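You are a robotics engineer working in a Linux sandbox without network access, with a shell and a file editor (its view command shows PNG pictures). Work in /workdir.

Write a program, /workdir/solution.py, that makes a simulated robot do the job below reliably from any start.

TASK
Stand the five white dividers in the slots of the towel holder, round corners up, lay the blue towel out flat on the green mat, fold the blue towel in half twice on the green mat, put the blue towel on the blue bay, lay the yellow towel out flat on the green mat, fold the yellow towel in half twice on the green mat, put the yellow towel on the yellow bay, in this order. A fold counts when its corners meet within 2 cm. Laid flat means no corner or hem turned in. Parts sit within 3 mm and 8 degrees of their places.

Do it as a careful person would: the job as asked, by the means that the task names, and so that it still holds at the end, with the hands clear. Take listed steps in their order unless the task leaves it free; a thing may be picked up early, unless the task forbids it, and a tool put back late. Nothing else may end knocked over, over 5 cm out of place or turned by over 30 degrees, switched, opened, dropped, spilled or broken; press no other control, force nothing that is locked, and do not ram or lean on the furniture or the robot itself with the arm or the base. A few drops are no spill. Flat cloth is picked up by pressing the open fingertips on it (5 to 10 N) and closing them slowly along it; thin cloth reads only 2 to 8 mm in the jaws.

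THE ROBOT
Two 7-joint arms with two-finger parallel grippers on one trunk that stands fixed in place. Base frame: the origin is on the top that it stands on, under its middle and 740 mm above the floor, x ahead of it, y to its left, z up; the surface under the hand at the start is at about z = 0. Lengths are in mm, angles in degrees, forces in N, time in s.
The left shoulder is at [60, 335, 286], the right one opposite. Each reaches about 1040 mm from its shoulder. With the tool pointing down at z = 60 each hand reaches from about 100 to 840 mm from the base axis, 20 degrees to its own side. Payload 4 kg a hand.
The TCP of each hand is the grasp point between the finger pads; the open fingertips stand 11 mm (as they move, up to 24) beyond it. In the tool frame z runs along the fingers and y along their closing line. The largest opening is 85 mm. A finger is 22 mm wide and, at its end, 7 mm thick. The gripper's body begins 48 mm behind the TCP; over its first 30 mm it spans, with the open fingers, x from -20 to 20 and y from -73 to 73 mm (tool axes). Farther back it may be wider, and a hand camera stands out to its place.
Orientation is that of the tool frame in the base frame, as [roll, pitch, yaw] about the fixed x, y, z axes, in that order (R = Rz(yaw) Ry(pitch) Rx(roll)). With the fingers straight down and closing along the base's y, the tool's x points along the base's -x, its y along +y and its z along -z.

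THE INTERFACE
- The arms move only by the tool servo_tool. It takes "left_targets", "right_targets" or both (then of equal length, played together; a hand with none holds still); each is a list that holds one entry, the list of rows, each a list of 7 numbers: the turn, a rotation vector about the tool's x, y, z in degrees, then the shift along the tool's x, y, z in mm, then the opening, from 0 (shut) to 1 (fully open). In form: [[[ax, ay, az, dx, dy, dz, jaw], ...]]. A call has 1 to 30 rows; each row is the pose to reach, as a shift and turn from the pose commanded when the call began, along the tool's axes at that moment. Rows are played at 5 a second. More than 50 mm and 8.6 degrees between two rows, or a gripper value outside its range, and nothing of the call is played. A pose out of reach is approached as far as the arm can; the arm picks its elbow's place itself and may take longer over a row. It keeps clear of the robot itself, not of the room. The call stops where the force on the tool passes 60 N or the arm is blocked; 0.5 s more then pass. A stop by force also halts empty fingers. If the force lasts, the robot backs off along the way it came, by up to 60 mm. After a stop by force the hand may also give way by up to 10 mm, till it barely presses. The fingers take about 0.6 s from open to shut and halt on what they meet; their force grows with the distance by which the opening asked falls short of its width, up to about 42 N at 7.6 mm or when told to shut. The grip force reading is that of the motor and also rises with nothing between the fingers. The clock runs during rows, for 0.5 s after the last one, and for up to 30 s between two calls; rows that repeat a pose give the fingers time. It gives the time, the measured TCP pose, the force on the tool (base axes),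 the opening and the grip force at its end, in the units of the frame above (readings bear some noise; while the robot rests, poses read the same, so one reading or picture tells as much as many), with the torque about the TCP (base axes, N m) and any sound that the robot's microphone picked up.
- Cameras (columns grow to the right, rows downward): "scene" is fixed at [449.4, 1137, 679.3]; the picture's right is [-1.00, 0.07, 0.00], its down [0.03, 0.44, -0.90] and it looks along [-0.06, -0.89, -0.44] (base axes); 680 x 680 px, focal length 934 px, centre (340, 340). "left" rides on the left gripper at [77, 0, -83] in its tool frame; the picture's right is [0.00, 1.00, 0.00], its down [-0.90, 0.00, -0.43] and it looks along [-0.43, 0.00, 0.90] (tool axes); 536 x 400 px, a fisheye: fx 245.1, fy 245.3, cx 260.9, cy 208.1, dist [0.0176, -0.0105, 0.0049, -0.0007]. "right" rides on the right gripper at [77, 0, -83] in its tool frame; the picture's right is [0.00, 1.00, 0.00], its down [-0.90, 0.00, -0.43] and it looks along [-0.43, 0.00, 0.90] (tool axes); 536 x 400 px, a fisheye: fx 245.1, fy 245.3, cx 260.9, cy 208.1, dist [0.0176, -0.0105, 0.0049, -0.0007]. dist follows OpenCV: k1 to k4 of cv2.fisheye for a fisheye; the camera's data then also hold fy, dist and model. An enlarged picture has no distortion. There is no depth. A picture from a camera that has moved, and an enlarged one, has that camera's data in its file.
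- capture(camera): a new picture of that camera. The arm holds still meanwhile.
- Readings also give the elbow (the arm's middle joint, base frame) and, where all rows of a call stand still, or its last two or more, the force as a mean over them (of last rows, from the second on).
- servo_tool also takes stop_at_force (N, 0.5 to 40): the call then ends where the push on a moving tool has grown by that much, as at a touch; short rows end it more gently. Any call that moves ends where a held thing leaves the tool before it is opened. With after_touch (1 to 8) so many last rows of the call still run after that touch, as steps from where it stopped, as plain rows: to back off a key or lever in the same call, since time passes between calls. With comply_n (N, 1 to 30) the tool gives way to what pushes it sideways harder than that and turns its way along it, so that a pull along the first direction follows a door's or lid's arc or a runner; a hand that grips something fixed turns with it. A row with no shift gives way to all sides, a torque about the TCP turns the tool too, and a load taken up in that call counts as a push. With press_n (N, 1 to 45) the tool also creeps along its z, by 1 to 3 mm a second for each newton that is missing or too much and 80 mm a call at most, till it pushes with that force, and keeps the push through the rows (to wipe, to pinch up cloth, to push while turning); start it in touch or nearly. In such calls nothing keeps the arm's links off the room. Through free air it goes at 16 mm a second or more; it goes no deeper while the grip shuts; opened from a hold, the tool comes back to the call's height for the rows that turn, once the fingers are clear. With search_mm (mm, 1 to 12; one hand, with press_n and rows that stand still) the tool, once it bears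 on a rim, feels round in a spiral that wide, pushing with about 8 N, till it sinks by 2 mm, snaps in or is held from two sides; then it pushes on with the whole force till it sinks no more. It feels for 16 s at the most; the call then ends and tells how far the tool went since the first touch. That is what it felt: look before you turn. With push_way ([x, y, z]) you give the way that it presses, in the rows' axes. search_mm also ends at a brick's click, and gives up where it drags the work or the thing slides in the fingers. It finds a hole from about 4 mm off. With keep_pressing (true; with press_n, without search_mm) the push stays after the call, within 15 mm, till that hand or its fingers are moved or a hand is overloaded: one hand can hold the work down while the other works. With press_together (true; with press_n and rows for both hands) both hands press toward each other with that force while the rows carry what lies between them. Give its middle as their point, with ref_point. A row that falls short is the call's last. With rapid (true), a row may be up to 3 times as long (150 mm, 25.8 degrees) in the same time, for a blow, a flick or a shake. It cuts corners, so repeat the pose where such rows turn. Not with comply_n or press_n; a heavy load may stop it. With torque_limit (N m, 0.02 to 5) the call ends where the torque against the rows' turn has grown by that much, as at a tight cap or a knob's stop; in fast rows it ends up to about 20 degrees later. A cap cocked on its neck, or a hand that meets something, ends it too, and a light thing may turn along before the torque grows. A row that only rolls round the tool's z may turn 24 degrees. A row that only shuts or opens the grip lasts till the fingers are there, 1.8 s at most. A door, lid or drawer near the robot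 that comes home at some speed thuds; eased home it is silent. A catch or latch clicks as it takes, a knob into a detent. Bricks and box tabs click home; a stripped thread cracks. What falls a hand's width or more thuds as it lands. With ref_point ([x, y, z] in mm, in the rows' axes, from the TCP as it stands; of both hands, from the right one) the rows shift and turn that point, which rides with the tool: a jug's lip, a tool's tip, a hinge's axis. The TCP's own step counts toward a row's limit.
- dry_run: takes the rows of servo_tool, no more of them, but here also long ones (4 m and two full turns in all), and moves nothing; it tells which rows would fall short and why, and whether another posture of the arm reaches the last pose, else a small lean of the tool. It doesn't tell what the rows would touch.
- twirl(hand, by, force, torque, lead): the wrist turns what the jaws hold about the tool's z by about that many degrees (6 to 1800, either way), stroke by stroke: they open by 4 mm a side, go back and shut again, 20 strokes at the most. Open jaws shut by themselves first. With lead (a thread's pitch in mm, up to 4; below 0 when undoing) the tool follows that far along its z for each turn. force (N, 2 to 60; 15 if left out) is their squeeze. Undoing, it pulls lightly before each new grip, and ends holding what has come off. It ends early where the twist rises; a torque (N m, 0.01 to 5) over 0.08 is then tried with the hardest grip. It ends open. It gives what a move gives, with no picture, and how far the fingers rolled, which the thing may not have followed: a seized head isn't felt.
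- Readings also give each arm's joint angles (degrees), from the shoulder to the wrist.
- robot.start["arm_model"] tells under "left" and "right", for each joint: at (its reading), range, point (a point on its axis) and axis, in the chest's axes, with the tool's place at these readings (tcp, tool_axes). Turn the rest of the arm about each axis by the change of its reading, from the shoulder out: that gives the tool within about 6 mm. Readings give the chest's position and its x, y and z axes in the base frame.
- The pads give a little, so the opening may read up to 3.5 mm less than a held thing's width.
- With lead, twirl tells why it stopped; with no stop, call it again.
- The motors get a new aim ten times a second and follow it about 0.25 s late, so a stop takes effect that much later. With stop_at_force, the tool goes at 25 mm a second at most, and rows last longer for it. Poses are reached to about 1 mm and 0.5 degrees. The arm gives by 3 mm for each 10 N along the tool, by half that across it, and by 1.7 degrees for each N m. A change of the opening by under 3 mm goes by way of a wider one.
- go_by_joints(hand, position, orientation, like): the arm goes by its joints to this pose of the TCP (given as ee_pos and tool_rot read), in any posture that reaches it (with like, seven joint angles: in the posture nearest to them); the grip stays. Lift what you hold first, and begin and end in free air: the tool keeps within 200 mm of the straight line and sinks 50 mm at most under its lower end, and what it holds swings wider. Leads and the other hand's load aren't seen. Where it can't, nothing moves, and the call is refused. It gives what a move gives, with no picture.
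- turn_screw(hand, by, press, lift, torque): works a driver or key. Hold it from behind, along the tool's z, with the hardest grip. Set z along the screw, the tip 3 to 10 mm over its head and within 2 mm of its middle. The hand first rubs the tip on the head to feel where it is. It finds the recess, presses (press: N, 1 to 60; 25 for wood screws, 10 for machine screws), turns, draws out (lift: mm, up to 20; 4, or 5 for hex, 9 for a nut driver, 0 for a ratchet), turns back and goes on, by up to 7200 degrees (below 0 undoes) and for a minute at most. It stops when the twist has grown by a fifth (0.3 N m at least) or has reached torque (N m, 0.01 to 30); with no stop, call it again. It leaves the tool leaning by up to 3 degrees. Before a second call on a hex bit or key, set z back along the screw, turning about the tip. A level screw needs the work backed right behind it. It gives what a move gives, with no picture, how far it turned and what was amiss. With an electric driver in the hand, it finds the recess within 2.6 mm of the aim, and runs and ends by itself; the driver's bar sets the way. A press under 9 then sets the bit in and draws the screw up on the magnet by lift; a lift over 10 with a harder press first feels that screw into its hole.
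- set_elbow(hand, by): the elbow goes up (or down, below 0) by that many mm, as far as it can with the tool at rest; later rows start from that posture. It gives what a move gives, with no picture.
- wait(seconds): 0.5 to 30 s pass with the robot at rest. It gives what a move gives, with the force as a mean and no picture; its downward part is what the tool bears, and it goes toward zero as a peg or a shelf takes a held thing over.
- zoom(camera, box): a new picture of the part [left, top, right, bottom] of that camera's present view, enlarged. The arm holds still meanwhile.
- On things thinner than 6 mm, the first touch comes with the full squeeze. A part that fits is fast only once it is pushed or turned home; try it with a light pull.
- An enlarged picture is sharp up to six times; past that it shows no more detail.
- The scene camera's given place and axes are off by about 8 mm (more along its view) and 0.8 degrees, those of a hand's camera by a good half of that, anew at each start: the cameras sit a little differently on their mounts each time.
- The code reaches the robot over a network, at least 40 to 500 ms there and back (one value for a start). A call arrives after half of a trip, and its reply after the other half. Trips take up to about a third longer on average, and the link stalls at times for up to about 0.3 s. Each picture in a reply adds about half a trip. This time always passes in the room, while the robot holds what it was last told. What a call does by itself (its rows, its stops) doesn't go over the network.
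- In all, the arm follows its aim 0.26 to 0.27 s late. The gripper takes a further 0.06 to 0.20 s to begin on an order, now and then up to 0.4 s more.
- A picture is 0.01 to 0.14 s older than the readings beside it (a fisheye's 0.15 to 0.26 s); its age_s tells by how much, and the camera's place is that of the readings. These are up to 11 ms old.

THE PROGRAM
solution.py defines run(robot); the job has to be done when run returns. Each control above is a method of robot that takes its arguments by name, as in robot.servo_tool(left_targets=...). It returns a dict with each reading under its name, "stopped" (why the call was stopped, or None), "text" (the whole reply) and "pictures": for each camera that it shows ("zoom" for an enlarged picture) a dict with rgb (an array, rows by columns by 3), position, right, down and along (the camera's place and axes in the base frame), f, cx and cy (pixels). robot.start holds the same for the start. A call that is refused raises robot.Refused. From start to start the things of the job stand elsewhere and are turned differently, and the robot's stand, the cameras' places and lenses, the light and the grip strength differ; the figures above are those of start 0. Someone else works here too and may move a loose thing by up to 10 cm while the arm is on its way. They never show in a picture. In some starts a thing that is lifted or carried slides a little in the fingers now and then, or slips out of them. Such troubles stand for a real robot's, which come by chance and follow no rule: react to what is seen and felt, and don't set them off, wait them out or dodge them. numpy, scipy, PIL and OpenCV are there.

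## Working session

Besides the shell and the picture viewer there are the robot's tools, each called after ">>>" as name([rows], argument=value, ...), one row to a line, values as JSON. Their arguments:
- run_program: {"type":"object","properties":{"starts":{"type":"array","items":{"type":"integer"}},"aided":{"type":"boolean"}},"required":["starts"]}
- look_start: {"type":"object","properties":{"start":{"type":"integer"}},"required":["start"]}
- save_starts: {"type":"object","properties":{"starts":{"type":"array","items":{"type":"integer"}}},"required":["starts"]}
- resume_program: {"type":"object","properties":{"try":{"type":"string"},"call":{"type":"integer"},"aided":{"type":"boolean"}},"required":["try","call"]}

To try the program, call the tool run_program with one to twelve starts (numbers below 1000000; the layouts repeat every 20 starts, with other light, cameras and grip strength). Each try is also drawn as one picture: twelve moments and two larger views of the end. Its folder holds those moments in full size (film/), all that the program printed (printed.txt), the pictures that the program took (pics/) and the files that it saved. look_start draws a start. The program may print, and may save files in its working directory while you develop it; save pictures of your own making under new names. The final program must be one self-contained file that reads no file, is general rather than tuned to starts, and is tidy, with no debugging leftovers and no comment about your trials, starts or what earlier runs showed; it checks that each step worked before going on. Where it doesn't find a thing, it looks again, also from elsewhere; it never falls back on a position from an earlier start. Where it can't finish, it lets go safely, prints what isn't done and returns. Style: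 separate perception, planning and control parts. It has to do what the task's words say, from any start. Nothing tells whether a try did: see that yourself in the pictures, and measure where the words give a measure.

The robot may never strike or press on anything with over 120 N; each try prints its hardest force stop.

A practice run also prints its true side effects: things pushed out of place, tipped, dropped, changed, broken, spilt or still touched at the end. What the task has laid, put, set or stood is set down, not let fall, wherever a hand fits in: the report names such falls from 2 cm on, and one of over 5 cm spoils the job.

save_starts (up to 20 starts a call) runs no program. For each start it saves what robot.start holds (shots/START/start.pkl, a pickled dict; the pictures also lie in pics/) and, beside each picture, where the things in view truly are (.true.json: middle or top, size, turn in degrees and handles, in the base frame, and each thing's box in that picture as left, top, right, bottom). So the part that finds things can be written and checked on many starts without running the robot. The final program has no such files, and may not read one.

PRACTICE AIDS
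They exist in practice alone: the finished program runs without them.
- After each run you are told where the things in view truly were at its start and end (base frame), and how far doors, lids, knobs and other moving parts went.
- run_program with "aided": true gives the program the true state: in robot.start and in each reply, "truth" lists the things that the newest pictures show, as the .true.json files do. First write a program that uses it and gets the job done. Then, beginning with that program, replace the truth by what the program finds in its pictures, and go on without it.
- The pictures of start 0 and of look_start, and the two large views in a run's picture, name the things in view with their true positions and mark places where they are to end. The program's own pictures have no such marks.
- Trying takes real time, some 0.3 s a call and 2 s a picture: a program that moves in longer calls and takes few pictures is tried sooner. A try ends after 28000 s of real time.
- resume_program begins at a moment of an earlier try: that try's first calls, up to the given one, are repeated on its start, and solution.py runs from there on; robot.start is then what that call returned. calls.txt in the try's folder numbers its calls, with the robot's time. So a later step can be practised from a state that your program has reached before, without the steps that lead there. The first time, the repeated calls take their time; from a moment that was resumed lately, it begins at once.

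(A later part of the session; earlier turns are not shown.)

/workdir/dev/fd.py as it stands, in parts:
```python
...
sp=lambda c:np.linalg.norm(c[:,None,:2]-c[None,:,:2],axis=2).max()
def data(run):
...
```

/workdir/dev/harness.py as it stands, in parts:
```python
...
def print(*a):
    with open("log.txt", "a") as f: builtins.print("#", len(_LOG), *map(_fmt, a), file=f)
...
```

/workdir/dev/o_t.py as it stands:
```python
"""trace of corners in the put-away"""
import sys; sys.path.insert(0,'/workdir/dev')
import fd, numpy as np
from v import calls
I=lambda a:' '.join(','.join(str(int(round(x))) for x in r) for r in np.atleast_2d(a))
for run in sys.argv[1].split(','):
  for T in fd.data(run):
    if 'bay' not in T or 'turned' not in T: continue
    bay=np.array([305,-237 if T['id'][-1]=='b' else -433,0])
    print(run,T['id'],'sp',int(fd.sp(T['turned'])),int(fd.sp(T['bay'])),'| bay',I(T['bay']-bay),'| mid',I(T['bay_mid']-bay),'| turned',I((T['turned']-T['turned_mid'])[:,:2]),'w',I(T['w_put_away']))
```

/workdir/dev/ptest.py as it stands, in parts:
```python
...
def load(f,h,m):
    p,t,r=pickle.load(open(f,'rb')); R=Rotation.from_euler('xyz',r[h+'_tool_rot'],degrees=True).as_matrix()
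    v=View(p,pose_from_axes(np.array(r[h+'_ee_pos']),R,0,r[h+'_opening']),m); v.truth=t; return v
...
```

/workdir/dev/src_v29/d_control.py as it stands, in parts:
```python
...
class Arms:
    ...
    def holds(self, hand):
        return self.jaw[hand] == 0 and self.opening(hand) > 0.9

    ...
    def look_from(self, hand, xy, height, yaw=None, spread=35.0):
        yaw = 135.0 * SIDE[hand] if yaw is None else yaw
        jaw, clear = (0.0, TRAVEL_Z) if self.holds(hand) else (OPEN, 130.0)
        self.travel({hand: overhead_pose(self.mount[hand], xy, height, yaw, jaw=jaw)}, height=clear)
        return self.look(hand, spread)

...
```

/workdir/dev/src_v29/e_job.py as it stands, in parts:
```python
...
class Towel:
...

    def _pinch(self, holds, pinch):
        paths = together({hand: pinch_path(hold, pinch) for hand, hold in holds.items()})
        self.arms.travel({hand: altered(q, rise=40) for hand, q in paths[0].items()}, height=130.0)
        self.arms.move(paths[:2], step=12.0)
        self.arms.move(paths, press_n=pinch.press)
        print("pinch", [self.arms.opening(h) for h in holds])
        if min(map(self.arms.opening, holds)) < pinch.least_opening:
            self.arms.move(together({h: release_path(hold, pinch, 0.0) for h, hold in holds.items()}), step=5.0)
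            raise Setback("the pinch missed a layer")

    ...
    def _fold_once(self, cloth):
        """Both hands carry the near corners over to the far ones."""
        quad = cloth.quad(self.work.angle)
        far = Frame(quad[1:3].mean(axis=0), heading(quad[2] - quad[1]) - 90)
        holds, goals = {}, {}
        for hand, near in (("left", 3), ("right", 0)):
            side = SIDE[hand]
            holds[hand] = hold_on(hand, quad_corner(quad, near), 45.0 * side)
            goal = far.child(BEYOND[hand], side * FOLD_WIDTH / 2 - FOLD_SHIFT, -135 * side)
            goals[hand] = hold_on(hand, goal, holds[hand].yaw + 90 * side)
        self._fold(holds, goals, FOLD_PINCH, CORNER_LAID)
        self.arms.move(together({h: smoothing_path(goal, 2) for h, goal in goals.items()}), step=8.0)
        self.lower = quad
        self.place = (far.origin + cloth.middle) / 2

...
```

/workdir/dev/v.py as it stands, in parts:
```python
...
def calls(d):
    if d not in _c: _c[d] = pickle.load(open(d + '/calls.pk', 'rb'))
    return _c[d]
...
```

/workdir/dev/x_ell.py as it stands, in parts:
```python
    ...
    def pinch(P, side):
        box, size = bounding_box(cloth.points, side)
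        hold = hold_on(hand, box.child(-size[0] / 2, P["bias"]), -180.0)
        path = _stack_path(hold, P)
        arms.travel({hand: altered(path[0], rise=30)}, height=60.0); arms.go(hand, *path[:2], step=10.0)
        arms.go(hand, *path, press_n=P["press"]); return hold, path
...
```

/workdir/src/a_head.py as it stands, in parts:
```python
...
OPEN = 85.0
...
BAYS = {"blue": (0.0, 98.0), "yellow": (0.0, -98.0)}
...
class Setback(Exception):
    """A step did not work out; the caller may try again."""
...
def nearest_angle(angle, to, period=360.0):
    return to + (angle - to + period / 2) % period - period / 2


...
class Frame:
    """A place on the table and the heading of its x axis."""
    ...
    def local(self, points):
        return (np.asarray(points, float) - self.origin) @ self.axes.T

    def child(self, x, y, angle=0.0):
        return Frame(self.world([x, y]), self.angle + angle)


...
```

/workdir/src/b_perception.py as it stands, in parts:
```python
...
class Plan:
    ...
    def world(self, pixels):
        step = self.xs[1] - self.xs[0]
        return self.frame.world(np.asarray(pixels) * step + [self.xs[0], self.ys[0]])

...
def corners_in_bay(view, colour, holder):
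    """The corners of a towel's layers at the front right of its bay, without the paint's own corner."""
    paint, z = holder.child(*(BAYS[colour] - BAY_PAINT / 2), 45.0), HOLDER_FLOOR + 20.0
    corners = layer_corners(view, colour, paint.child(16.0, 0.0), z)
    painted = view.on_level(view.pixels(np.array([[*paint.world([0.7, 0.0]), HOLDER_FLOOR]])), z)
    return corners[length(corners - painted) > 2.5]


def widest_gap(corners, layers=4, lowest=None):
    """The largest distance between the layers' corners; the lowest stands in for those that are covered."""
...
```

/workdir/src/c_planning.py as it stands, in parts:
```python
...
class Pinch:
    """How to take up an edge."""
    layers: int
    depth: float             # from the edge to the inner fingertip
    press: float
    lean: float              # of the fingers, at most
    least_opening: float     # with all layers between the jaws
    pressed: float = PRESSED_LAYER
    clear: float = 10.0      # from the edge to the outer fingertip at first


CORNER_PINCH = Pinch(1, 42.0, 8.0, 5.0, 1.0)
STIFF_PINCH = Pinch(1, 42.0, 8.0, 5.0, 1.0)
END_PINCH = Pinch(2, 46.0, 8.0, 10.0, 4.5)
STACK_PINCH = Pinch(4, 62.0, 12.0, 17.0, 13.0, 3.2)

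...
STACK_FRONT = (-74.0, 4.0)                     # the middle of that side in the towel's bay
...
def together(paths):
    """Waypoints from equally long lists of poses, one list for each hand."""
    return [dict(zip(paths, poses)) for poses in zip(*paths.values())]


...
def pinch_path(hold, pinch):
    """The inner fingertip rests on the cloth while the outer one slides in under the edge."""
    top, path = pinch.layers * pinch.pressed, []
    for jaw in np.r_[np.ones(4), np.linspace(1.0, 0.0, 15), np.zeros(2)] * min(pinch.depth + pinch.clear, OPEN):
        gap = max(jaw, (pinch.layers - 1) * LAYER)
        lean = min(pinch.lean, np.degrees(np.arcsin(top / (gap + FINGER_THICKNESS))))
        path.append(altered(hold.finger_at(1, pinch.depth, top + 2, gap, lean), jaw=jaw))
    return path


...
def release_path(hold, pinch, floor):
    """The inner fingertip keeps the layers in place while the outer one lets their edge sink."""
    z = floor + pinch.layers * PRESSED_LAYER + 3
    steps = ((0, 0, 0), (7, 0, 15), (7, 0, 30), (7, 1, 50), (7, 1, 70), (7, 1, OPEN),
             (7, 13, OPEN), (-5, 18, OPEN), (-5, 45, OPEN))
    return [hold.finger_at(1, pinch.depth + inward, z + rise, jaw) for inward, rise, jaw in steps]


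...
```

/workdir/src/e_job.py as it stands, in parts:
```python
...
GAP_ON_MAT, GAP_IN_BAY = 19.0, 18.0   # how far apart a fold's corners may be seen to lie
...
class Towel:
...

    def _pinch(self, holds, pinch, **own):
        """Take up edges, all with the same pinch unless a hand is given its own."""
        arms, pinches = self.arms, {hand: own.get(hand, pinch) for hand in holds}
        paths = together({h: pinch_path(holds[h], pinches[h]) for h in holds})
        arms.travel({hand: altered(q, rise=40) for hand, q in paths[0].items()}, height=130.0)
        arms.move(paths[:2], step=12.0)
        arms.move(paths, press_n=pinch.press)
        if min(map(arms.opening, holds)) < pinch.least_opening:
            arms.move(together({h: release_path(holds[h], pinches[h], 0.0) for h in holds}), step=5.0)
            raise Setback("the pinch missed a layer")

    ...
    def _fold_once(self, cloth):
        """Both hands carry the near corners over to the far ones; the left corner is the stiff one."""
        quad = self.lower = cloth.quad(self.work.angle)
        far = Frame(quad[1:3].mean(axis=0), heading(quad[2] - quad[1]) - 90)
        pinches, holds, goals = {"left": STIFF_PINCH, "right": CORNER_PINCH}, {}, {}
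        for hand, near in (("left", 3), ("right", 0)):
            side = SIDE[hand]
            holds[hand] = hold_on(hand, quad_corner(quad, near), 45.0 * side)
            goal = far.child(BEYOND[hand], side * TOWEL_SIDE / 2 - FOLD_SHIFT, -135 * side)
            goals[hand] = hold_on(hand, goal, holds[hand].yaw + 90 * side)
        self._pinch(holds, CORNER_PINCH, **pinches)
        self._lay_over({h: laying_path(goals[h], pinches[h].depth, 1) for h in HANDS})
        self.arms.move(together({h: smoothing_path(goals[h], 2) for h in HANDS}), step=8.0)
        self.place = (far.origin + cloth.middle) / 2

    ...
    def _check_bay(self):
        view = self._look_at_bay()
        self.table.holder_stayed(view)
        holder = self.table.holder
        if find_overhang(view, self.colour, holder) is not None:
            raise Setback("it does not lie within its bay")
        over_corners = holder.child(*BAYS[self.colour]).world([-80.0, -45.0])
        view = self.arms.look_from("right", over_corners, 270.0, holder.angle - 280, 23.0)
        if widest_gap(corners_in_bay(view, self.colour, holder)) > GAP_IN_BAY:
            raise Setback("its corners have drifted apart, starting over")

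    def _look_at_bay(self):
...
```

```bash
cd /workdir; cat > dev/o_v.py <<'E'
import sys; sys.path.insert(0,'/workdir/dev')
import fd
from off import *
I=lambda a:' '.join(','.join(str(int(round(x))) for x in r) for r in np.atleast_2d(a))
rows=[]
for e in pickle.load(open('/workdir/dev/set.pk','rb')):
    if e['kind']!='bay': continue
    v=e['view']; v.rgb=v.rgb.astype(np.float32); T=e['T']
    log=calls(T['dir'])[0]
    h=[t for c in log[:T['n']['bay']] for t in c[3].get('truth') or [] if 'holder' in t['name']][-1]
    ang=nearest_angle(h.get('turn',0),0,90)
    holder=Frame(e['bay'],ang).child(0,-BAYS[e['col']][1])
    c=corners_in_bay(v,e['col'],holder); loc=Frame(e['bay'],ang).local(c)
    rows.append((fd.sp(e['c']),f"{e['id']} true {fd.sp(e['c']):.1f} (mat {fd.sp(T['turned']):.0f}) gap {widest_gap(c):.1f} front {loc[:,0].min():.1f} (true {(e['c'][:,0]-e['bay'][0]).min():.0f}) | {I(loc)} | o {T['w_put_away'][0]}"))
for r in sorted(rows): print(r[1])
E
python3 dev/o_v.py
```

```text
67y true 10.0 (mat 15) gap 11.0 front -62.5 (true -63) | -53,-71 -63,-69 -63,-68 -60,-63 | o 15.2
66b true 11.4 (mat 5) gap 12.5 front -74.0 (true -74) | -62,-58 -74,-55 | o 14.4
80b true 11.7 (mat 13) gap 10.4 front -65.5 (true -70) | -66,-61 -66,-61 -66,-60 -57,-55 | o 18.1
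76b true 12.0 (mat 14) gap 7.8 front -69.5 (true -72) | -70,-58 -65,-52 | o 15.6
68b true 12.0 (mat 17) gap 7.4 front -73.0 (true -73) | -73,-63 -68,-59 -68,-58 | o 16.1
69y true 12.7 (mat 16) gap 11.4 front -67.0 (true -67) | -67,-69 -67,-69 -67,-68 -58,-67 -64,-59 -64,-58 | o 14.9
74b true 13.3 (mat 11) gap 15.0 front -74.5 (true -74) | -60,-57 -68,-57 -60,-57 -68,-56 -68,-56 -75,-53 | o 17.2
66y true 13.5 (mat 15) gap 10.0 front -64.0 (true -64) | -64,-70 -54,-69 -62,-63 -62,-63 | o 12.7
71b true 13.6 (mat 12) gap 0.5 front -59.0 (true -64) | -59,-58 -59,-57 | o 14.7
76y true 13.9 (mat 15) gap 12.8 front -65.0 (true -66) | -65,-62 -53,-58 -53,-57 | o 16.8
82y true 13.9 (mat 20) gap 15.8 front -68.5 (true -68) | -66,-64 -56,-64 -69,-55 | o 13.9
72b true 14.3 (mat 10) gap 11.2 front -67.5 (true -67) | -68,-68 -68,-67 -57,-66 -64,-64 -64,-63 | o 17.6
82b true 14.3 (mat 11) gap 17.1 front -72.0 (true -72) | -56,-61 -64,-60 -64,-59 -64,-59 -72,-56 | o 14.0
85y true 14.3 (mat 11) gap 8.0 front -64.0 (true -67) | -64,-60 -56,-60 | o 17.5
77y true 14.6 (mat 17) gap 14.7 front -72.5 (true -73) | -73,-67 -58,-65 -58,-65 -69,-60 | o 16.1
85y true 14.9 (mat 19) gap 13.3 front -67.0 (true -68) | -67,-68 -57,-64 -64,-55 | o 18.1
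72y true 15.0 (mat 9) gap 8.5 front -71.0 (true -72) | -63,-58 -71,-58 | o 16.9
74y true 15.0 (mat 13) gap 15.1 front -69.0 (true -71) | -69,-59 -55,-57 -54,-57 | o 16.9
83b true 15.0 (mat 24) gap 0.0 front -61.5 (true -70) | -62,-58 | o 14.1
73y true 15.0 (mat 25) gap 15.0 front -62.5 (true -62) | -62,-77 -62,-77 -54,-69 -63,-62 | o 18.0
84y true 15.0 (mat 11) gap 11.2 front -63.5 (true -63) | -57,-67 -57,-67 -57,-66 -64,-65 -64,-65 -64,-64 -53,-64 -53,-63 | o 14.6
87b true 15.0 (mat 14) gap 17.2 front -73.5 (true -74) | -67,-62 -67,-62 -67,-61 -57,-57 -74,-55 -74,-54 | o 18.4
70y true 15.1 (mat 13) gap 15.5 front -69.5 (true -71) | -54,-59 -70,-58 | o 14.3
77b true 15.1 (mat 7) gap 11.3 front -66.5 (true -64) | -67,-70 -66,-70 -66,-70 -60,-69 -60,-69 -56,-67 | o 16.4
86y true 15.1 (mat 14) gap 18.3 front -80.0 (true -76) | -74,-59 -63,-55 -80,-50 | o 15.5
84b true 15.5 (mat 10) gap 16.7 front -75.5 (true -76) | -76,-59 -59,-56 -70,-53 | o 14.5
86b true 15.8 (mat 16) gap 16.9 front -78.0 (true -79) | -78,-54 -78,-54 -78,-53 -62,-49 | o 16.0
72b true 17.0 (mat 15) gap 14.7 front -72.5 (true -76) | -58,-61 -73,-59 -73,-58 | o 17.0
77y true 17.0 (mat 14) gap 17.0 front -73.0 (true -74) | -56,-58 -73,-57 | o 17.0
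75y true 17.5 (mat 12) gap 17.6 front -76.0 (true -76) | -59,-52 -59,-52 -76,-50 | o 12.3
84y true 18.0 (mat 16) gap 13.2 front -92.5 (true -92) | -81,-49 -80,-49 -80,-49 -93,-46 -92,-46 -92,-46 | o 15.7
86b true 18.0 (mat 13) gap 20.2 front -73.0 (true -72) | -56,-61 -67,-59 -73,-50 | o 14.9
73b true 18.2 (mat 21) gap 20.1 front -71.5 (true -72) | -72,-70 -72,-68 -72,-67 -63,-62 -70,-51 -70,-50 | o 17.8
83y true 18.6 (mat 18) gap 20.6 front -72.5 (true -73) | -69,-63 -57,-63 -73,-50 | o 14.0
74y true 20.0 (mat 19) gap 22.0 front -62.5 (true -62) | -54,-75 -53,-75 -53,-75 -63,-70 -63,-70 -41,-69 | o 18.2
83y true 20.1 (mat 18) gap 40.9 front -79.5 (true -76) | -76,-64 -76,-64 -54,-62 -74,-53 -80,-31 -80,-30 -80,-30 | o 14.8
91b true 20.9 (mat 15) gap 19.8 front -82.0 (true -84) | -63,-57 -82,-54 | o 17.2
67b true 21.6 (mat 18) gap 16.9 front -77.5 (true -80) | -62,-63 -62,-62 -62,-62 -78,-58 -78,-57 | o 15.1
73y true 22.7 (mat 13) gap 11.5 front -71.5 (true -72) | -60,-58 -72,-57 | o 15.2
69b true 23.1 (mat 15) gap 24.0 front -80.5 (true -81) | -58,-59 -58,-58 -81,-53 -81,-52 -81,-52 | o 14.4
70b true 24.2 (mat 17) gap 24.0 front -85.0 (true -86) | -63,-58 -79,-57 -85,-48 | o 12.5
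67b true 24.5 (mat 28) gap 0.0 front -61.5 (true -67) | -62,-65 | o 13.6
68y true 25.5 (mat 26) gap 14.2 front -64.5 (true -63) | -54,-69 -65,-60 -64,-60 | o 10.4
91b true 26.0 (mat 18) gap 1.0 front -61.5 (true -79) | -62,-46 -62,-45 -62,-45 | o 15.1
91y true 26.2 (mat 13) gap 16.3 front -79.5 (true -79) | -64,-59 -80,-56 | o 16.0
75b true 26.9 (mat 22) gap 15.0 front -66.5 (true -66) | -55,-72 -54,-72 -54,-72 -67,-65 -67,-65 -61,-61 -61,-61 | o 14.1
85b true 30.1 (mat 12) gap 13.0 front -91.0 (true -93) | -79,-52 -79,-52 -91,-48 | o 14.9
69b true 31.0 (mat 15) gap 25.7 front -84.0 (true -84) | -62,-62 -62,-62 -84,-50 | o 11.0
71y true 40.0 (mat 13) gap 39.1 front -68.5 (true -71) | -30,-63 -69,-60 | o 16.0
82b true 41.0 (mat 16) gap 16.1 front -88.5 (true -91) | -89,-50 -88,-45 -74,-43 | o 15.7
```

```bash
cd /workdir; grep -h "^STACK_FRONT" dev/src_v2[6-9]/c_planning.py; python3 dev/o_t.py 095,096 | sort -k5 -n | sed 's/| turned.* w/ w/' | awk '$5>=16'
```

```text
(no output)
```

```bash
cd /workdir; ls dev | tr '\n' ' '; ls runs/095_start* -d | head -2; ls runs/096*| head -12; python3 dev/o_t.py 096 | head -3
```

```text
D.pk _res.py base.py build.py cal011.pkl cal_test.py cal_test2.py cal_test3.py cal_test4.py chk.py doe.py ed.py el.py ev.sh fd.py fs.py harness.py hook.py ik.py jj.py l.sh l1.pk mk_res.py mk_set.py o_b.py o_bay.py o_boot.py o_car.py o_car2.py o_cor.py o_cor2.py o_d.py o_end.py o_f1.py o_fr.py o_g.py o_h.py o_hf.py o_ik.py o_kite.py o_l1.py o_lc.py o_lying.py o_m.py o_pair.py o_pk.py o_quad.py o_reg.py o_rule.py o_s.py o_t.py o_tex.py o_tex2.py o_u.py o_v.py off.py ptest.py pw.sh r.sh set.pk sh.py sheet.py show.sh src_v22 src_v23 src_v24 src_v25 src_v26 src_v27 src_v28 src_v29 tr.py tw.py two.py util.py v.py x_away.py x_away2.py x_carry.py x_carry2.py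 x_carry3.py x_chain.py x_closed.py x_cycle.py x_doe.py x_doe2.py x_drag.py x_drop.py x_ell.py x_f2.py x_f3.py x_feel.py x_fold2.py x_grip.py x_iron.py x_log.py x_ly.py x_more.py x_page.py x_peer.py x_pinch.py x_pinch2.py x_post.py x_put.py x_rec.py x_room.py x_sect.py x_side.py x_soft.py x_spine.py x_spine2.py x_str.py x_top.py x_tuck.py x_tw.py x_two.py x_two2.py x_two3.py x_two_.py runs/095_start41
runs/095_start42
runs/096_start53:
calls.pk
calls.txt
film
film.png
log.txt
mounts.pk
pics
printed.txt
solution.py

runs/096_start54:
```

```bash
cd /workdir; grep -h "STACK_FRONT =\|^STACK_PINCH\|^STACK_HOLDS" runs/095_start41/solution.py runs/096_start53/solution.py runs/097_start66/solution.py; python3 - <<'E'
import sys; sys.path.insert(0,'/workdir/dev')
import fd, numpy as np
I=lambda a:' '.join(','.join(str(int(round(x))) for x in r) for r in np.atleast_2d(a))
rows=[]
for run in ('095','096'):
  for T in fd.data(run):
    if 'bay' not in T or 'quarter' not in T: continue
    bay=np.array([305,-237 if T['id'][-1]=='b' else -433,0]); c=T['bay']-bay
    rows.append((fd.sp(c),f"{T['id']} {fd.sp(T['quarter']):.0f} {fd.sp(c):.0f} vis {fd.sp(c[1:]):.0f} front {c[:,0].min():.0f} | {I(c)} w {I(T['w_put_away'])}"))
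rows.sort()
print([ (int(r[0]), r[1].split('front ')[1].split()[0]) for r in rows if r[0]<18])
for r in rows:
    if r[0]>=18: print(r[1])
E
```

```text
STACK_PINCH = Pinch(4, 62.0, 9.0, 12.0, 8.0)
STACK_HOLDS = {"left": 42.0, "right": -26.0}
STACK_PINCH = Pinch(4, 62.0, 9.0, 12.0, 8.0)
STACK_HOLDS = {"left": 42.0, "right": -26.0}
STACK_PINCH = Pinch(4, 62.0, 12.0, 17.0, 6.0, 3.2)
STACK_HOLDS = {"left": 42.0, "right": -26.0}   # where the hands hold a folded towel's open side
STACK_FRONT = (-74.0, 4.0)                     # the middle of that side in the towel's bay
[(11, '-77'), (11, '-69'), (12, '-70'), (12, '-73'), (12, '-71'), (12, '-63'), (13, '-67'), (13, '-68'), (13, '-64'), (13, '-70'), (13, '-69'), (14, '-77'), (14, '-66'), (14, '-65'), (14, '-67'), (14, '-73'), (14, '-70'), (15, '-67'), (15, '-69'), (15, '-69'), (15, '-67'), (16, '-69'), (16, '-71'), (16, '-74'), (17, '-77'), (17, '-71'), (17, '-74'), (17, '-78')]
60y 15 18 vis 18 front -75 | -62,-56,15 -75,-62,22 -72,-61,28 -57,-61,38 w 14,13
44b 14 18 vis 12 front -80 | -62,-51,15 -73,-47,15 -80,-55,16 -68,-55,35 w 13,15
49b 15 18 vis 18 front -77 | -65,-58,15 -68,-60,20 -77,-54,19 -59,-58,35 w 17,16
55y 13 19 vis 19 front -76 | -70,-47,15 -69,-51,20 -76,-52,22 -58,-57,35 w 16,16
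43b 14 19 vis 8 front -62 | -46,-49,15 -56,-58,15 -62,-59,18 -61,-52,34 w 11,15
55b 16 20 vis 20 front -77 | -63,-56,16 -77,-50,16 -75,-54,28 -60,-60,34 w 15,16
51y 15 20 vis 15 front -73 | -53,-59,15 -69,-60,19 -73,-58,24 -58,-60,35 w 14,16
46y 10 21 vis 9 front -66 | -52,-45,15 -66,-60,21 -63,-61,29 -57,-58,36 w 14,12
43y 16 21 vis 15 front -63 | -44,-54,15 -50,-56,20 -63,-63,15 -57,-62,32 w 11,14
44y 19 22 vis 19 front -59 | -47,-81,17 -59,-80,25 -56,-61,29 -57,-69,33 w 15,13
45y 17 23 vis 23 front -78 | -66,-55,16 -78,-56,21 -78,-61,30 -56,-62,36 w 14,13
48b 22 23 vis 23 front -77 | -63,-63,15 -77,-74,17 -75,-64,23 -67,-53,37 w 15,14
42y 18 23 vis 18 front -54 | -32,-59,15 -41,-55,21 -54,-67,17 -41,-66,34 w 13,9
44y 20 24 vis 17 front -73 | -51,-51,15 -61,-59,16 -73,-60,22 -58,-53,36 w 13,10
51b 14 24 vis 14 front -71 | -47,-58,15 -71,-60,18 -62,-66,26 -58,-56,33 w 12,17
54b 14 24 vis 24 front -86 | -75,-58,15 -86,-54,22 -82,-57,30 -63,-62,35 w 18,17
52y 19 26 vis 26 front -72 | -69,-64,15 -72,-63,25 -59,-40,27 -62,-60,34 w 12,11
62y 21 28 vis 28 front -76 | -63,-58,15 -75,-56,24 -76,-39,27 -56,-58,36 w 15,16
54y 15 28 vis 13 front -72 | -44,-56,20 -71,-61,15 -72,-59,21 -59,-56,38 w 15,17
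63y 24 29 vis 15 front -75 | -54,-35,15 -60,-53,16 -75,-55,23 -66,-57,31 w 12,13
45b 25 29 vis 24 front -66 | -59,-76,16 -66,-71,25 -63,-47,28 -64,-62,35 w 14,11
```

```bash
cd /workdir; cp -r src dev/src_v30; python3 - <<'E'
import sys; sys.path.insert(0,'dev'); from ed import *
sub(C,'''    clear: float = 10.0      # from the edge to the outer fingertip at first
''','')
sub(C,'STIFF_PINCH = Pinch(1, 42.0, 8.0, 5.0, 1.0)\n','')
sub(C,'Pinch(4, 62.0, 12.0, 17.0, 13.0, 3.2)','Pinch(4, 62.0, 12.0, 17.0, 12.0, 3.2)')
sub(C,'* min(pinch.depth + pinch.clear, OPEN):','* (pinch.depth + 10):')
sub(J,'''    def _pinch(self, holds, pinch, **own):
        """Take up edges, all with the same pinch unless a hand is given its own."""
        arms, pinches = self.arms, {hand: own.get(hand, pinch) for hand in holds}
        paths = together({h: pinch_path(holds[h], pinches[h]) for h in holds})
''','''    def _pinch(self, holds, pinch):
        arms = self.arms
        paths = together({h: pinch_path(holds[h], pinch) for h in holds})
''')
sub(J,'release_path(holds[h], pinches[h], 0.0)','release_path(holds[h], pinch, 0.0)')
sub(J,'''over to the far ones; the left corner is the stiff one."""''','''over to the far ones."""''')
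sub(J,'''pinches, holds, goals = {"left": STIFF_PINCH, "right": CORNER_PINCH}, {}, {}''','holds, goals = {}, {}')
sub(J,'''self._pinch(holds, CORNER_PINCH, **pinches)''','self._pinch(holds, CORNER_PINCH)')
sub(J,'pinches[h].depth','CORNER_PINCH.depth')
sub(J,'''        over_corners = holder.child(*BAYS[self.colour]).world([-80.0, -45.0])
        view = self.arms.look_from("right", over_corners, 270.0, holder.angle - 280, 23.0)
        if widest_gap(corners_in_bay(view, self.colour, holder)) > GAP_IN_BAY:
            raise Setback("its corners have drifted apart, starting over")
''','''        bay = holder.child(*BAYS[self.colour])
        view = self.arms.look_from("right", bay.world([-80.0, -45.0]), 270.0, holder.angle - 280, 23.0)
        corners = bay.local(corners_in_bay(view, self.colour, holder))
        if widest_gap(corners) > GAP_IN_BAY:
            raise Setback("its corners have drifted apart, starting over")
        # Inner layers stand out a little; if they are hidden or pushed to the front, a hem is turned in.
        if widest_gap(corners) < 3 or corners[:, 0].min() < STACK_FRONT[0] - 3.5:
            raise Setback("its layers do not lie smooth, starting over")
''')
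E
grep -n "GAP_" src/*.py; cat src/b_perception.py
```

```text
src/e_job.py:6:GAP_ON_MAT, GAP_IN_BAY = 19.0, 18.0   # how far apart a fold's corners may be seen to lie
src/e_job.py:364:                if self.folds and not (neat and self.tugs < 4 and self._gap(view, cloth) < GAP_ON_MAT):
src/e_job.py:649:        if widest_gap(corners) > GAP_IN_BAY:
# ---------------------------------------------------------------------------------------------
# Perception
# ---------------------------------------------------------------------------------------------

@dataclass
class Mount:
    """A hand camera's place and axes (right, down, along as columns) in its tool's frame."""
    place: np.ndarray
    axes: np.ndarray

    def corrected(self, error):
        turn = Rotation.from_rotvec(error[3:6], degrees=True).as_matrix()
        return Mount(self.place + error[:3], self.axes @ turn)


@dataclass
class Plan:
    """A picture redrawn to scale on a level plane; rows run along the frame's y."""
    rgb: np.ndarray
    seen: np.ndarray
    frame: Frame
    xs: np.ndarray
    ys: np.ndarray

    def world(self, pixels):
        step = self.xs[1] - self.xs[0]
        return self.frame.world(np.asarray(pixels) * step + [self.xs[0], self.ys[0]])

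    def places(self):
        return self.frame.world(np.dstack(np.meshgrid(self.xs, self.ys)))


class View:
    """An undistorted picture of a hand camera, placed by the pose of its tool."""

    def __init__(self, picture, hand_pose, mount):
        self.rgb = without_cast(picture["rgb"].astype(np.float32))
        self.focal = picture["f"]
        self.centre = np.array([picture["cx"], picture["cy"]])
        self.pose = hand_pose
        self.eye, self.axes = self.camera(mount)
        self.seen = self._beside_gripper()

    def camera(self, mount):
        tool = tool_axes(self.pose)
        return self.pose[XYZ] + tool @ mount.place, tool @ mount.axes

    def pixels(self, points):
        local = (points - self.eye) @ self.axes
        return self.centre + self.focal * local[..., :2] / np.maximum(local[..., 2:], 1.0)

    def on_level(self, pixels, z, mount=None):
        eye, axes = self.camera(mount) if mount else (self.eye, self.axes)
        rays = np.c_[(pixels - self.centre) / self.focal, np.ones(len(pixels))] @ axes.T
        return eye[:2] + rays[:, :2] * ((z - eye[2]) / rays[:, 2:])

    def plan(self, frame, half, z, step=1.0):
        xs, ys = (np.arange(-reach, reach + step / 2, step) for reach in half)
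        places = frame.world(np.dstack(np.meshgrid(xs, ys)))
        where = self.pixels(np.dstack([places, np.full(places.shape[:2], z)])).astype(np.float32)
        seen = cv2.remap(self.seen, where, None, cv2.INTER_NEAREST) > 0
        return Plan(cv2.remap(self.rgb, where, None, cv2.INTER_LINEAR), seen, frame, xs, ys)

    def _beside_gripper(self):
        pad, tip = self.pose[JAW] / 2, tip_reach(self.pose[JAW])
        finger = [(14, pad - 3, tip + 4), (14, pad + 12, tip + 4),
                  (16, pad - 3, tip - 42), (16, pad + 20, tip - 42)]
        links = [(21, pad - 2, tip - 40), (21, pad + 24, tip - 40), (23, 74, -90), (23, 0, -90)]
        palm = [(22, 0, -58), (22, 40, -58), (42, 0, -110), (42, 42, -110)]
        seen = np.zeros(self.rgb.shape[:2], np.uint8)
        seen[2:-2, 2:-2] = 1
        for part in (finger, links, palm):
            for side in (1, -1):
                points = np.array([(x * s, y * side, z) for x, y, z in part for s in (1, -1)])
                pixels = self.pixels(self.pose[XYZ] + points @ tool_axes(self.pose).T)
                cv2.fillConvexPoly(seen, cv2.convexHull(np.round(pixels).astype(np.int32)), 0)
        return seen


def chroma(rgb):
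    """Red and blue against green, as logarithms, which shade leaves as they are."""
    logs = np.log(rgb + 2.0)
    return logs[..., 0] - logs[..., 1], logs[..., 2] - logs[..., 1]


def without_cast(rgb):
    """The picture with its colours scaled so that the table is grey."""
    small = cv2.resize(rgb, (96, 96), interpolation=cv2.INTER_AREA)
    red, blue = chroma(small)
    grey = (np.hypot(red - 0.06, blue + 0.06) < 0.17) & (small[..., 1] > 70)
    if grey.mean() < 0.03:
        return rgb
    return rgb * np.exp([-np.median(red[grey]), 0, -np.median(blue[grey])]).astype(np.float32)


def has_colour(rgb, colour):
    red, blue = chroma(rgb)
    tests = {"green": (red < -0.2) & (blue < 0.0),
             "blue": (blue > 0.13) & (red < -0.12),
             "yellow": (blue < -0.55) & (red > -0.2) & (red < 0.02 - 0.35 * blue),
             "wood": (red > 0.07) & (blue < -0.12) & (blue > -0.5),
             "white": np.hypot(red, blue) < 0.22,
             "grey": np.hypot(red, blue) < 0.13}
    return tests[colour] & (rgb.max(axis=-1) > 20)


def colour_mask(picture, colour):
    return has_colour(cv2.GaussianBlur(picture.rgb, (0, 0), 1.0), colour) & (picture.seen > 0)


def outlines(mask, least_area):
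    """The outer contours of a mask's patches in pixels, the largest first."""
    found = cv2.findContours(mask.astype(np.uint8), cv2.RETR_EXTERNAL, cv2.CHAIN_APPROX_NONE)[0]
    found = sorted(found, key=cv2.contourArea, reverse=True)
    return [c[:, 0].astype(np.float32) for c in found if cv2.contourArea(c) >= least_area]


def morphed(mask, operation, size):
    disc = cv2.getStructuringElement(cv2.MORPH_ELLIPSE, (size, size))
    return cv2.morphologyEx(mask.astype(np.uint8), operation, disc) > 0


def bounding_box(points, angle_near=0.0):
    """The frame and the size of the smallest rectangle round the points."""
    middle, _, angle = cv2.minAreaRect(points.astype(np.float32))
    frame = Frame(np.array(middle), nearest_angle(angle, angle_near, 90.0))
    return frame, np.ptp(frame.local(points), axis=0)


def colour_border(view, inside, outside):
    """Where one colour meets another in a view, to a fraction of a pixel."""
    found = [np.zeros((0, 2))]
    steps = np.linspace(-4.0, 4.0, 17)
    for contour in outlines(colour_mask(view, inside), 500):
        along = unit(np.roll(contour, -4, axis=0) - np.roll(contour, 4, axis=0))
        outward = np.c_[-along[:, 1], along[:, 0]]
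        where = (contour[:, None] + outward[:, None] * steps[:, None]).astype(np.float32)
        profile = cv2.remap(view.rgb, where, None, cv2.INTER_LINEAR)
        first, last = profile[:, :2].mean(axis=1), profile[:, -2:].mean(axis=1)
        change = first - last
        share = np.einsum("nkc,nc->nk", profile - last[:, None], change)
        share /= length(change)[:, None] ** 2 + 1e-6
        offset = (share[:, 1:] + share[:, :-1]).mean(axis=1) * 4.0 - 4.0
        clean = has_colour(first, inside) & has_colour(last, outside)
        clean &= cv2.remap(view.seen, where, None, cv2.INTER_NEAREST).all(axis=1)
        found.append((contour + outward * offset[:, None])[clean][::3])
    return np.vstack(found)


def overview(view, z):
    return view.plan(Frame(view.eye[:2]), (460, 460), z, step=2.0)


def find_mat(views):
    """The mat's rough frame and size from the green in these views."""
    points = []
    for view in views:
        plan = overview(view, 0.0)
        points += [plan.world(c) for c in outlines(colour_mask(plan, "green"), 2500)[:1]]
    return bounding_box(np.vstack(points)) if points else None


def calibrate(views, mount, mat, size):
    """Fit a camera's mount together with the mat's frame and size to the mat's edges."""
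    borders = [colour_border(view, "green", "grey") for view in views]
    if sum(len(border) > 60 for border in borders) < 3:
        raise Setback("too little of the mat's edge is in view")

    def misfit(x):
        frame, trial = Frame(x[6:8], x[8]), mount.corrected(x)
        edge = [box_distance(frame.local(view.on_level(border, 0.0, trial)), x[9:])
                for view, border in zip(views, borders)]
        return np.concatenate(edge + [x[:3] / 20, x[3:6] / 3])

    x = np.r_[np.zeros(6), mat.origin, mat.angle, size]
    for scale in (8.0, 2.0, 0.5):
        fit = least_squares(misfit, x, loss="cauchy", f_scale=scale)
        x = fit.x
    if np.median(np.abs(fit.fun)) > 0.8:
        raise Setback("the views of the mat do not agree")
    return mount.corrected(x), Frame(x[6:8], x[8]), x[9:]


def find_holder(view):
    """The holder's frame, from a blue and a yellow patch that lie side by side in wood."""
    plan = overview(view, HOLDER_FLOOR)
    middles = {colour: [bounding_box(plan.world(c))[0].origin
                        for c in outlines(colour_mask(plan, colour), 2000)] for colour in BAYS}
    for blue in middles["blue"]:
        for yellow in middles["yellow"]:
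            if abs(length(blue - yellow) - 2 * BAYS["blue"][1]) < 40:
                holder = fit_holder(view, Frame((blue + yellow) / 2, heading(blue - yellow) - 90))
                if holder:
                    return holder
    return None


def fit_holder(view, guess):
    """The holder's frame fitted to the edges of its painted bays, or None if they do not fit."""
    edges = {colour: view.on_level(colour_border(view, colour, "wood"), HOLDER_FLOOR)
             for colour in BAYS}
    if sum(map(len, edges.values())) < 80:
        return None

    def in_bays(x):
        return np.vstack([Frame(x[:2], x[2]).local(edges[c]) - BAYS[c] for c in BAYS])

    x = np.r_[guess.origin, guess.angle]
    for scale in (10.0, 2.0, 0.5):
        fit = least_squares(lambda x: box_distance(in_bays(x), BAY_PAINT), x,
                            loss="cauchy", f_scale=scale)
        x = fit.x
    fitting = np.abs(fit.fun) < 1.5
    on_sides = (np.abs(in_bays(x)) - BAY_PAINT / 2).argmax(axis=1)[fitting]
    if fitting.mean() < 0.6 or np.bincount(on_sides, minlength=2).min() < 20:
        return None
    return Frame(x[:2], x[2])


def find_stand(view):
    """The frame of the black divider stand, with x along its slots and away from the robot."""
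    plan = overview(view, 2 * STAND_FLOOR)
    smooth = cv2.GaussianBlur(plan.rgb, (0, 0), 1.0)
    bright = smooth.max(axis=2)
    table = np.percentile(bright[colour_mask(plan, "grey")], 70)
    dark = (bright < 0.55 * table) & (np.hypot(*chroma(smooth)) < 0.25) & plan.seen
    dark = morphed(morphed(dark, cv2.MORPH_OPEN, 3), cv2.MORPH_CLOSE, 21)
    for contour in outlines(dark, 4000):
        frame, size = bounding_box(plan.world(contour))
        if size.min() > 120 and size.max() < 235:
            within = box_distance(frame.local(plan.places()), size) < -15
            slope_y, slope_x = np.gradient(bright)
            across = np.degrees(np.angle(((slope_x + 1j * slope_y)[within] ** 2).sum())) / 2
            return Frame(frame.origin, nearest_angle(across + 90, 0.0, 180.0))
    return None


def white_band(profile, ys, table):
    """The two sides of the white band nearest the middle of a colour profile, or None."""
    white = ndimage.gaussian_filter1d(profile[:, 2], 1.0)
    slope = np.gradient(white)
    bands = []
    for rise in find_peaks(slope, 0.02 * table)[0]:
        for fall in find_peaks(-slope, 0.02 * table)[0]:
            if not 4.0 < ys[fall] - ys[rise] < 20.0 or rise < 8 or fall > len(ys) - 9:
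                continue
            inside = white[rise + 4:fall - 3].min()
            contrast = inside - max(white[rise - 8:rise - 3].mean(), white[fall + 4:fall + 9].mean())
            tint = np.hypot(*chroma(profile[rise + 4:fall - 3].mean(axis=0)))
            if inside > 0.62 * table and contrast > 0.1 * table and tint < 0.2:
                bands.append((ys[rise], ys[fall]))
    return min(bands, key=lambda band: abs(sum(band)), default=None)


def find_top_edge(view, guess, z):
    """The frame of an upright divider near a guess, seen edge-on from above its +x end."""
    step = 0.25
    plan = view.plan(guess, (115, 27), z, step)
    white, table = plan.rgb[..., 2], np.median(view.rgb[..., 1])
    bands = {x: white_band(plan.rgb[:, np.abs(plan.xs - x) < 5].mean(axis=1), plan.ys, table)
             for x in range(-15, 60, 10)}
    stations = [x for x, band in bands.items() if band]
    if len(stations) < 6:
        return None
    middles = [np.mean(bands[x]) for x in stations]
    line = tuple(siegelslopes(middles, stations))
    if np.median(np.abs(np.polyval(line, stations) - middles)) > 0.6:
        return None
    rows = (np.polyval(line, plan.xs) - plan.ys[0]) / step
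    along = ndimage.map_coordinates(ndimage.uniform_filter(white, (11, 1)),
                                    [rows, np.arange(len(rows))], order=1, mode="nearest")
    fall = -ndimage.gaussian_filter1d(along, 2.0, order=1)
    beyond = (plan.xs > 55) & plan.seen[len(plan.ys) // 2]
    darker = plan.xs[beyond & (along < 0.66 * np.median(along[np.abs(plan.xs - 35) < 20]))]
    if len(darker):
        beyond &= np.abs(plan.xs - darker[0]) < 5
    edge = guess.child(0.0, line[1], np.degrees(np.arctan(line[0])))
    end = edge.world([plan.xs[(fall * beyond).argmax()], 0.0])
    end = view.on_level(view.pixels(np.array([[*end, z]])), z - DIVIDER_RADIUS)[0]
    return edge.child(edge.local(end)[0] - DIVIDER_LENGTH / 2, 0.0)


def leans_on_neighbour(view, place):
    """Whether a white face covers the black gap between a place in the stand and the next one."""
    plan = view.plan(place.child(30.0, STAND_PITCH / 2), (35, 8), DIVIDER_HEIGHT / 2)
    return np.mean(plan.rgb.min(axis=2) > 0.62 * np.median(view.rgb[..., 1])) > 0.7


@dataclass
class Plate(Frame):
    """The upper face of a lying divider, with y toward its round corners and the lean of its normal."""
    z: float = 0.0
    lean: tuple = (0.0, 0.0)


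def fit_plate(view, pixels, guess):
    """A lying divider fitted to an outline in a view, or None if that has not its shape."""
    rays = np.c_[(pixels - view.centre) / view.focal, np.ones(len(pixels))] @ view.axes.T

    def misfit(x):
        axes = tool_axes(np.r_[x, 0.0])
        eye, along = (view.eye - x[XYZ]) @ axes, rays @ axes
        points = eye[:2] - along[:, :2] * eye[2] / along[:, 2:]
        radius = DIVIDER_RADIUS * (points[:, 1] > 0)
        beyond = np.abs(points) - (DIVIDER_LENGTH / 2, DIVIDER_HEIGHT / 2) + radius[:, None]
        return np.r_[length(beyond.clip(0)) + beyond.max(axis=1).clip(None, 0) - radius, x[LEAN] / 30]

    fits = [least_squares(misfit, [*guess.origin, HOLDER_FLOOR, guess.angle + turn, *lean], loss="soft_l1")
            for turn in (0.0, 180.0) for lean in (10 * guess.axes[1], -10 * guess.axes[1])]
    fit = min(fits, key=lambda fit: fit.cost)
    if np.percentile(np.abs(fit.fun), 90) > 1.5 or not -15 < fit.x[Z] < 65 or length(fit.x[LEAN]) > 45:
        return None
    return Plate(fit.x[XY], fit.x[YAW], fit.x[Z], fit.x[LEAN])


def sharpest_edge(picture, contour, reach=7):
    """A contour's points moved sideways to where the picture darkens most on the way out."""
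    along = unit(np.roll(contour, -4, axis=0) - np.roll(contour, 4, axis=0))
    outward, steps = np.c_[-along[:, 1], along[:, 0]], np.arange(-1.0, reach, 0.25)
    where = (contour[:, None] + outward[:, None] * steps[:, None]).astype(np.float32)
    fall = -ndimage.gaussian_filter1d(cv2.remap(picture, where, None, cv2.INTER_LINEAR), 2.0, order=1)
    return contour + outward * steps[fall.argmax(axis=1), None]


def find_lying(view):
    """A divider that lies on its face, from the even white patches that sharp edges enclose."""
    plan = view.plan(Frame(view.eye[:2]), (0.7 * view.eye[2],) * 2, HOLDER_FLOOR)
    white = plan.rgb[..., 2]
    slope = ndimage.gaussian_gradient_magnitude(np.log(white + 2.0), 1.2)
    bright = colour_mask(plan, "white") & (white > 0.7 * np.median(white[colour_mask(plan, "grey")]))
    for sharpness in (0.008, 0.012, 0.018, 0.027):
        patches, _ = ndimage.label(morphed(bright & (slope < sharpness), cv2.MORPH_OPEN, 5))
        areas = np.bincount(patches.ravel()) / (DIVIDER_LENGTH * DIVIDER_HEIGHT)
        for label in np.flatnonzero((areas > 0.55) & (areas < 1.3)):
            points = plan.world(sharpest_edge(white, outlines(patches == label, 0)[0])[::3])
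            guess = Frame(points.mean(axis=0), heading(np.linalg.eigh(np.cov(points.T))[1][:, 1]))
            plate = fit_plate(view, view.pixels(np.c_[points, np.full(len(points), HOLDER_FLOOR)]), guess)
            if plate:
                return plate
    return None


@dataclass
class Corner(Frame):
    """A tip of a towel's outline, facing inward; the less its doubt, the more like a true corner."""
    doubt: float = 0.0


class Cloth:
    """A towel's outline on the table: points 1 mm apart, counter-clockwise."""

    def __init__(self, plan, contour):
        points = plan.world(contour)
        hidden = morphed(~plan.seen, cv2.MORPH_DILATE, 9)
        hidden[[0, -1]] = hidden[:, [0, -1]] = True
        hidden = hidden[contour[:, 1].astype(int), contour[:, 0].astype(int)]
        self.area = cv2.contourArea(points.astype(np.float32), oriented=True)
        if self.area < 0:
            points, hidden, self.area = points[::-1], hidden[::-1], -self.area
        points = ndimage.gaussian_filter1d(points, 1.2, axis=0, mode="wrap")
        run = np.r_[0.0, np.cumsum(length(np.diff(points, axis=0)))]
        even = np.arange(0.0, run[-1])
        self.points = np.c_[np.interp(even, run, points[:, 0]), np.interp(even, run, points[:, 1])]
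        self.hidden = np.interp(even, run, hidden) > 0
        moments = cv2.moments(self.points.astype(np.float32))
        self.middle = np.array([moments["m10"], moments["m01"]]) / moments["m00"]

    def corners(self):
        """The outline's sharp outward points, the most corner-like first."""
        ahead = unit(np.roll(self.points, -12, axis=0) - self.points)
        behind = unit(self.points - np.roll(self.points, 12, axis=0))
        turn = np.degrees(np.angle((ahead @ [1, 1j]) / (behind @ [1, 1j] + 1e-9)))
        peaks = (turn == ndimage.maximum_filter1d(turn, 31, mode="wrap")) & (turn > 35)
        peaks &= ~ndimage.maximum_filter1d(self.hidden, 61, mode="wrap")
        return sorted(map(self._corner, np.flatnonzero(peaks)), key=lambda c: c.doubt)

    def _corner(self, index):
        tip = self.points[index]
        sides, bends, gaps = [], [], []
        for sense in (1, -1):
            side = self.points.take(index + sense * np.arange(4, 42), axis=0, mode="wrap")
            direction = np.linalg.svd(side - side.mean(axis=0))[2][0]
            direction *= np.sign(direction @ (side[-1] - side[0]))
            normal = np.array([-direction[1], direction[0]])
            sides.append(heading(direction))
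            bends.append(np.std(side @ normal))
            gaps.append(abs((tip - side.mean(axis=0)) @ normal))
        angle = (sides[1] - sides[0]) % 360
        doubt = abs(angle - 85) / 15 + max(bends) + max(gaps) / 3
        return Corner(tip, sides[0] + angle / 2, doubt)

    def rim(self, near, onward=0):
        """The outline's point so many mm on from a place, and the way into the cloth there."""
        index = length(self.points - near).argmin() + int(onward)
        before, here, after = self.points.take(index + np.array([-16, 0, 16]), axis=0, mode="wrap")
        return Frame(here, heading(after - before) + 90)

    def quad(self, angle):
        """The outline's four outermost points: near right, far right, far left, near left."""
        frame, _ = bounding_box(self.points, angle)
        local = frame.local(self.points)
        return self.points[[(local @ d).argmax() for d in ((-1, -1), (1, -1), (1, 1), (-1, 1))]]

    def is_neat(self, folds, angle):
        """Whether this is the outline of the towel lying flat, or evenly folded so many times."""
        _, size = bounding_box(self.points, angle)
        quad = self.quad(angle)
        wanted = TOWEL_SIDE / np.array([(1, 1), (2, 1), (2, 2)][folds])
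        diagonals = length(quad[:2] - quad[2:]) - length(wanted)
        excess, share = size - wanted, self.area / wanted.prod()
        if folds:
            return excess.min() > -10 and excess.max() < 15 and diagonals.min() > -25 and share > 0.88
        sides = length(quad - np.roll(quad, 1, axis=0)) - TOWEL_SIDE
        return np.abs(excess).max() < 14 and diagonals.min() > -19 and sides.min() > -15.5 and share > 0.955


def find_cloth(view, colour, z, holder=None):
    """The largest patch of a towel's colour in a view, leaving out the holder if one is given."""
    reach = min(400.0, view.eye[2])
    plan = view.plan(Frame(view.eye[:2]), (reach, reach), z)
    mask = colour_mask(plan, colour)
    if holder:
        mask &= off_board(plan.places(), holder) > 0
    found = outlines(morphed(mask, cv2.MORPH_OPEN, 3), 2500)
    return Cloth(plan, found[0]) if found else None


def twill_side(view, place):
    """Above 0 if the fine ribs of a flat towel's weave run toward the far right, below 0 if to the left."""
    grain = np.log(view.plan(place, (64, 64), LAYER, 0.5).rgb.mean(axis=2) + 2.0)
    window = np.hanning(len(grain))
    power = np.abs(np.fft.fft2((grain - grain.mean()) * np.outer(window, window))) ** 2
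    along, across = np.meshgrid(*[np.fft.fftfreq(len(grain), 0.5)] * 2)
    fine = (np.minimum(abs(along), abs(across)) > 0.11) & (np.hypot(along, across) < 0.3)
    return np.log(power[fine & (along * across > 0)].max() / power[fine & (along * across < 0)].max())


def edge_onward(pictures):
    """How sharply any of some pictures rises along its rows, in the few rows that follow each place."""
    across = ndimage.gaussian_filter(pictures, (1.4, 1.4, 0.0), order=(0, 1, 0))
    along = ndimage.gaussian_filter(pictures, (1.4, 1.4, 0.0), order=(1, 0, 0))
    rise = (across - along.clip(0)).clip(0, 0.06).max(axis=2)
    rise = ndimage.maximum_filter1d(ndimage.gaussian_filter1d(rise, 3.0, axis=0), 3, axis=1)
    return ndimage.minimum_filter1d(np.roll(rise, -6, axis=0), 7, axis=0)


def layer_corners(view, colour, corner, z):
    """The corners of a folded towel's layers that show near a corner's frame, which faces inward."""
    plan = view.plan(corner.child(20.0, 0.0, -45.0), (40, 40), z, 0.5)
    cloth = cv2.GaussianBlur(morphed(colour_mask(plan, colour), cv2.MORPH_OPEN, 7) * 1.0, (0, 0), 1.5)
    pictures = np.dstack([np.log(plan.rgb.mean(axis=2) + 2.0), 0.3 * cloth])
    score = np.minimum(edge_onward(pictures), edge_onward(pictures.swapaxes(0, 1)).T)
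    score *= np.roll(cloth, (-7, -7), axis=(0, 1)) > 0.9
    peaks = (score > 0.012) & (score == ndimage.maximum_filter(score, 7))
    return plan.world(np.argwhere(peaks[:-12, :-12])[:, ::-1])


def corners_in_bay(view, colour, holder):
    """The corners of a towel's layers at the front right of its bay, without the paint's own corner."""
    paint, z = holder.child(*(BAYS[colour] - BAY_PAINT / 2), 45.0), HOLDER_FLOOR + 20.0
    corners = layer_corners(view, colour, paint.child(16.0, 0.0), z)
    painted = view.on_level(view.pixels(np.array([[*paint.world([0.7, 0.0]), HOLDER_FLOOR]])), z)
    return corners[length(corners - painted) > 2.5]


def widest_gap(corners, layers=4, lowest=None):
    """The largest distance between the layers' corners; the lowest stands in for those that are covered."""
    if len(corners) == 0:
        return np.inf
    if lowest is not None and len(corners) < layers:
        corners = np.vstack([corners, lowest])
    return length(corners[:, None] - corners).max()


def find_overhang(view, colour, holder):
    """Where to take hold of a towel that shows outside its bay, clear of the dividers; or None."""
    plan = overview(view, HOLDER_FLOOR + 2 * LAYER)
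    places = holder.local(plan.places())
    cloth = morphed(colour_mask(plan, colour), cv2.MORPH_OPEN, 5)
    outside = cloth & (box_distance(places - BAYS[colour], BAY_PAINT) > 18)
    if not outlines(outside, 60):
        return None
    for x, y, angle in SLOTS:
        cloth &= box_distance(Frame(np.array([x, y]), angle).local(places), (DIVIDER_LENGTH, 0)) > 20
    room = np.minimum(ndimage.distance_transform_edt(cloth), 20) - ndimage.distance_transform_edt(~outside) / 10
    return plan.world(np.unravel_index(room.argmax(), room.shape)[::-1])
```

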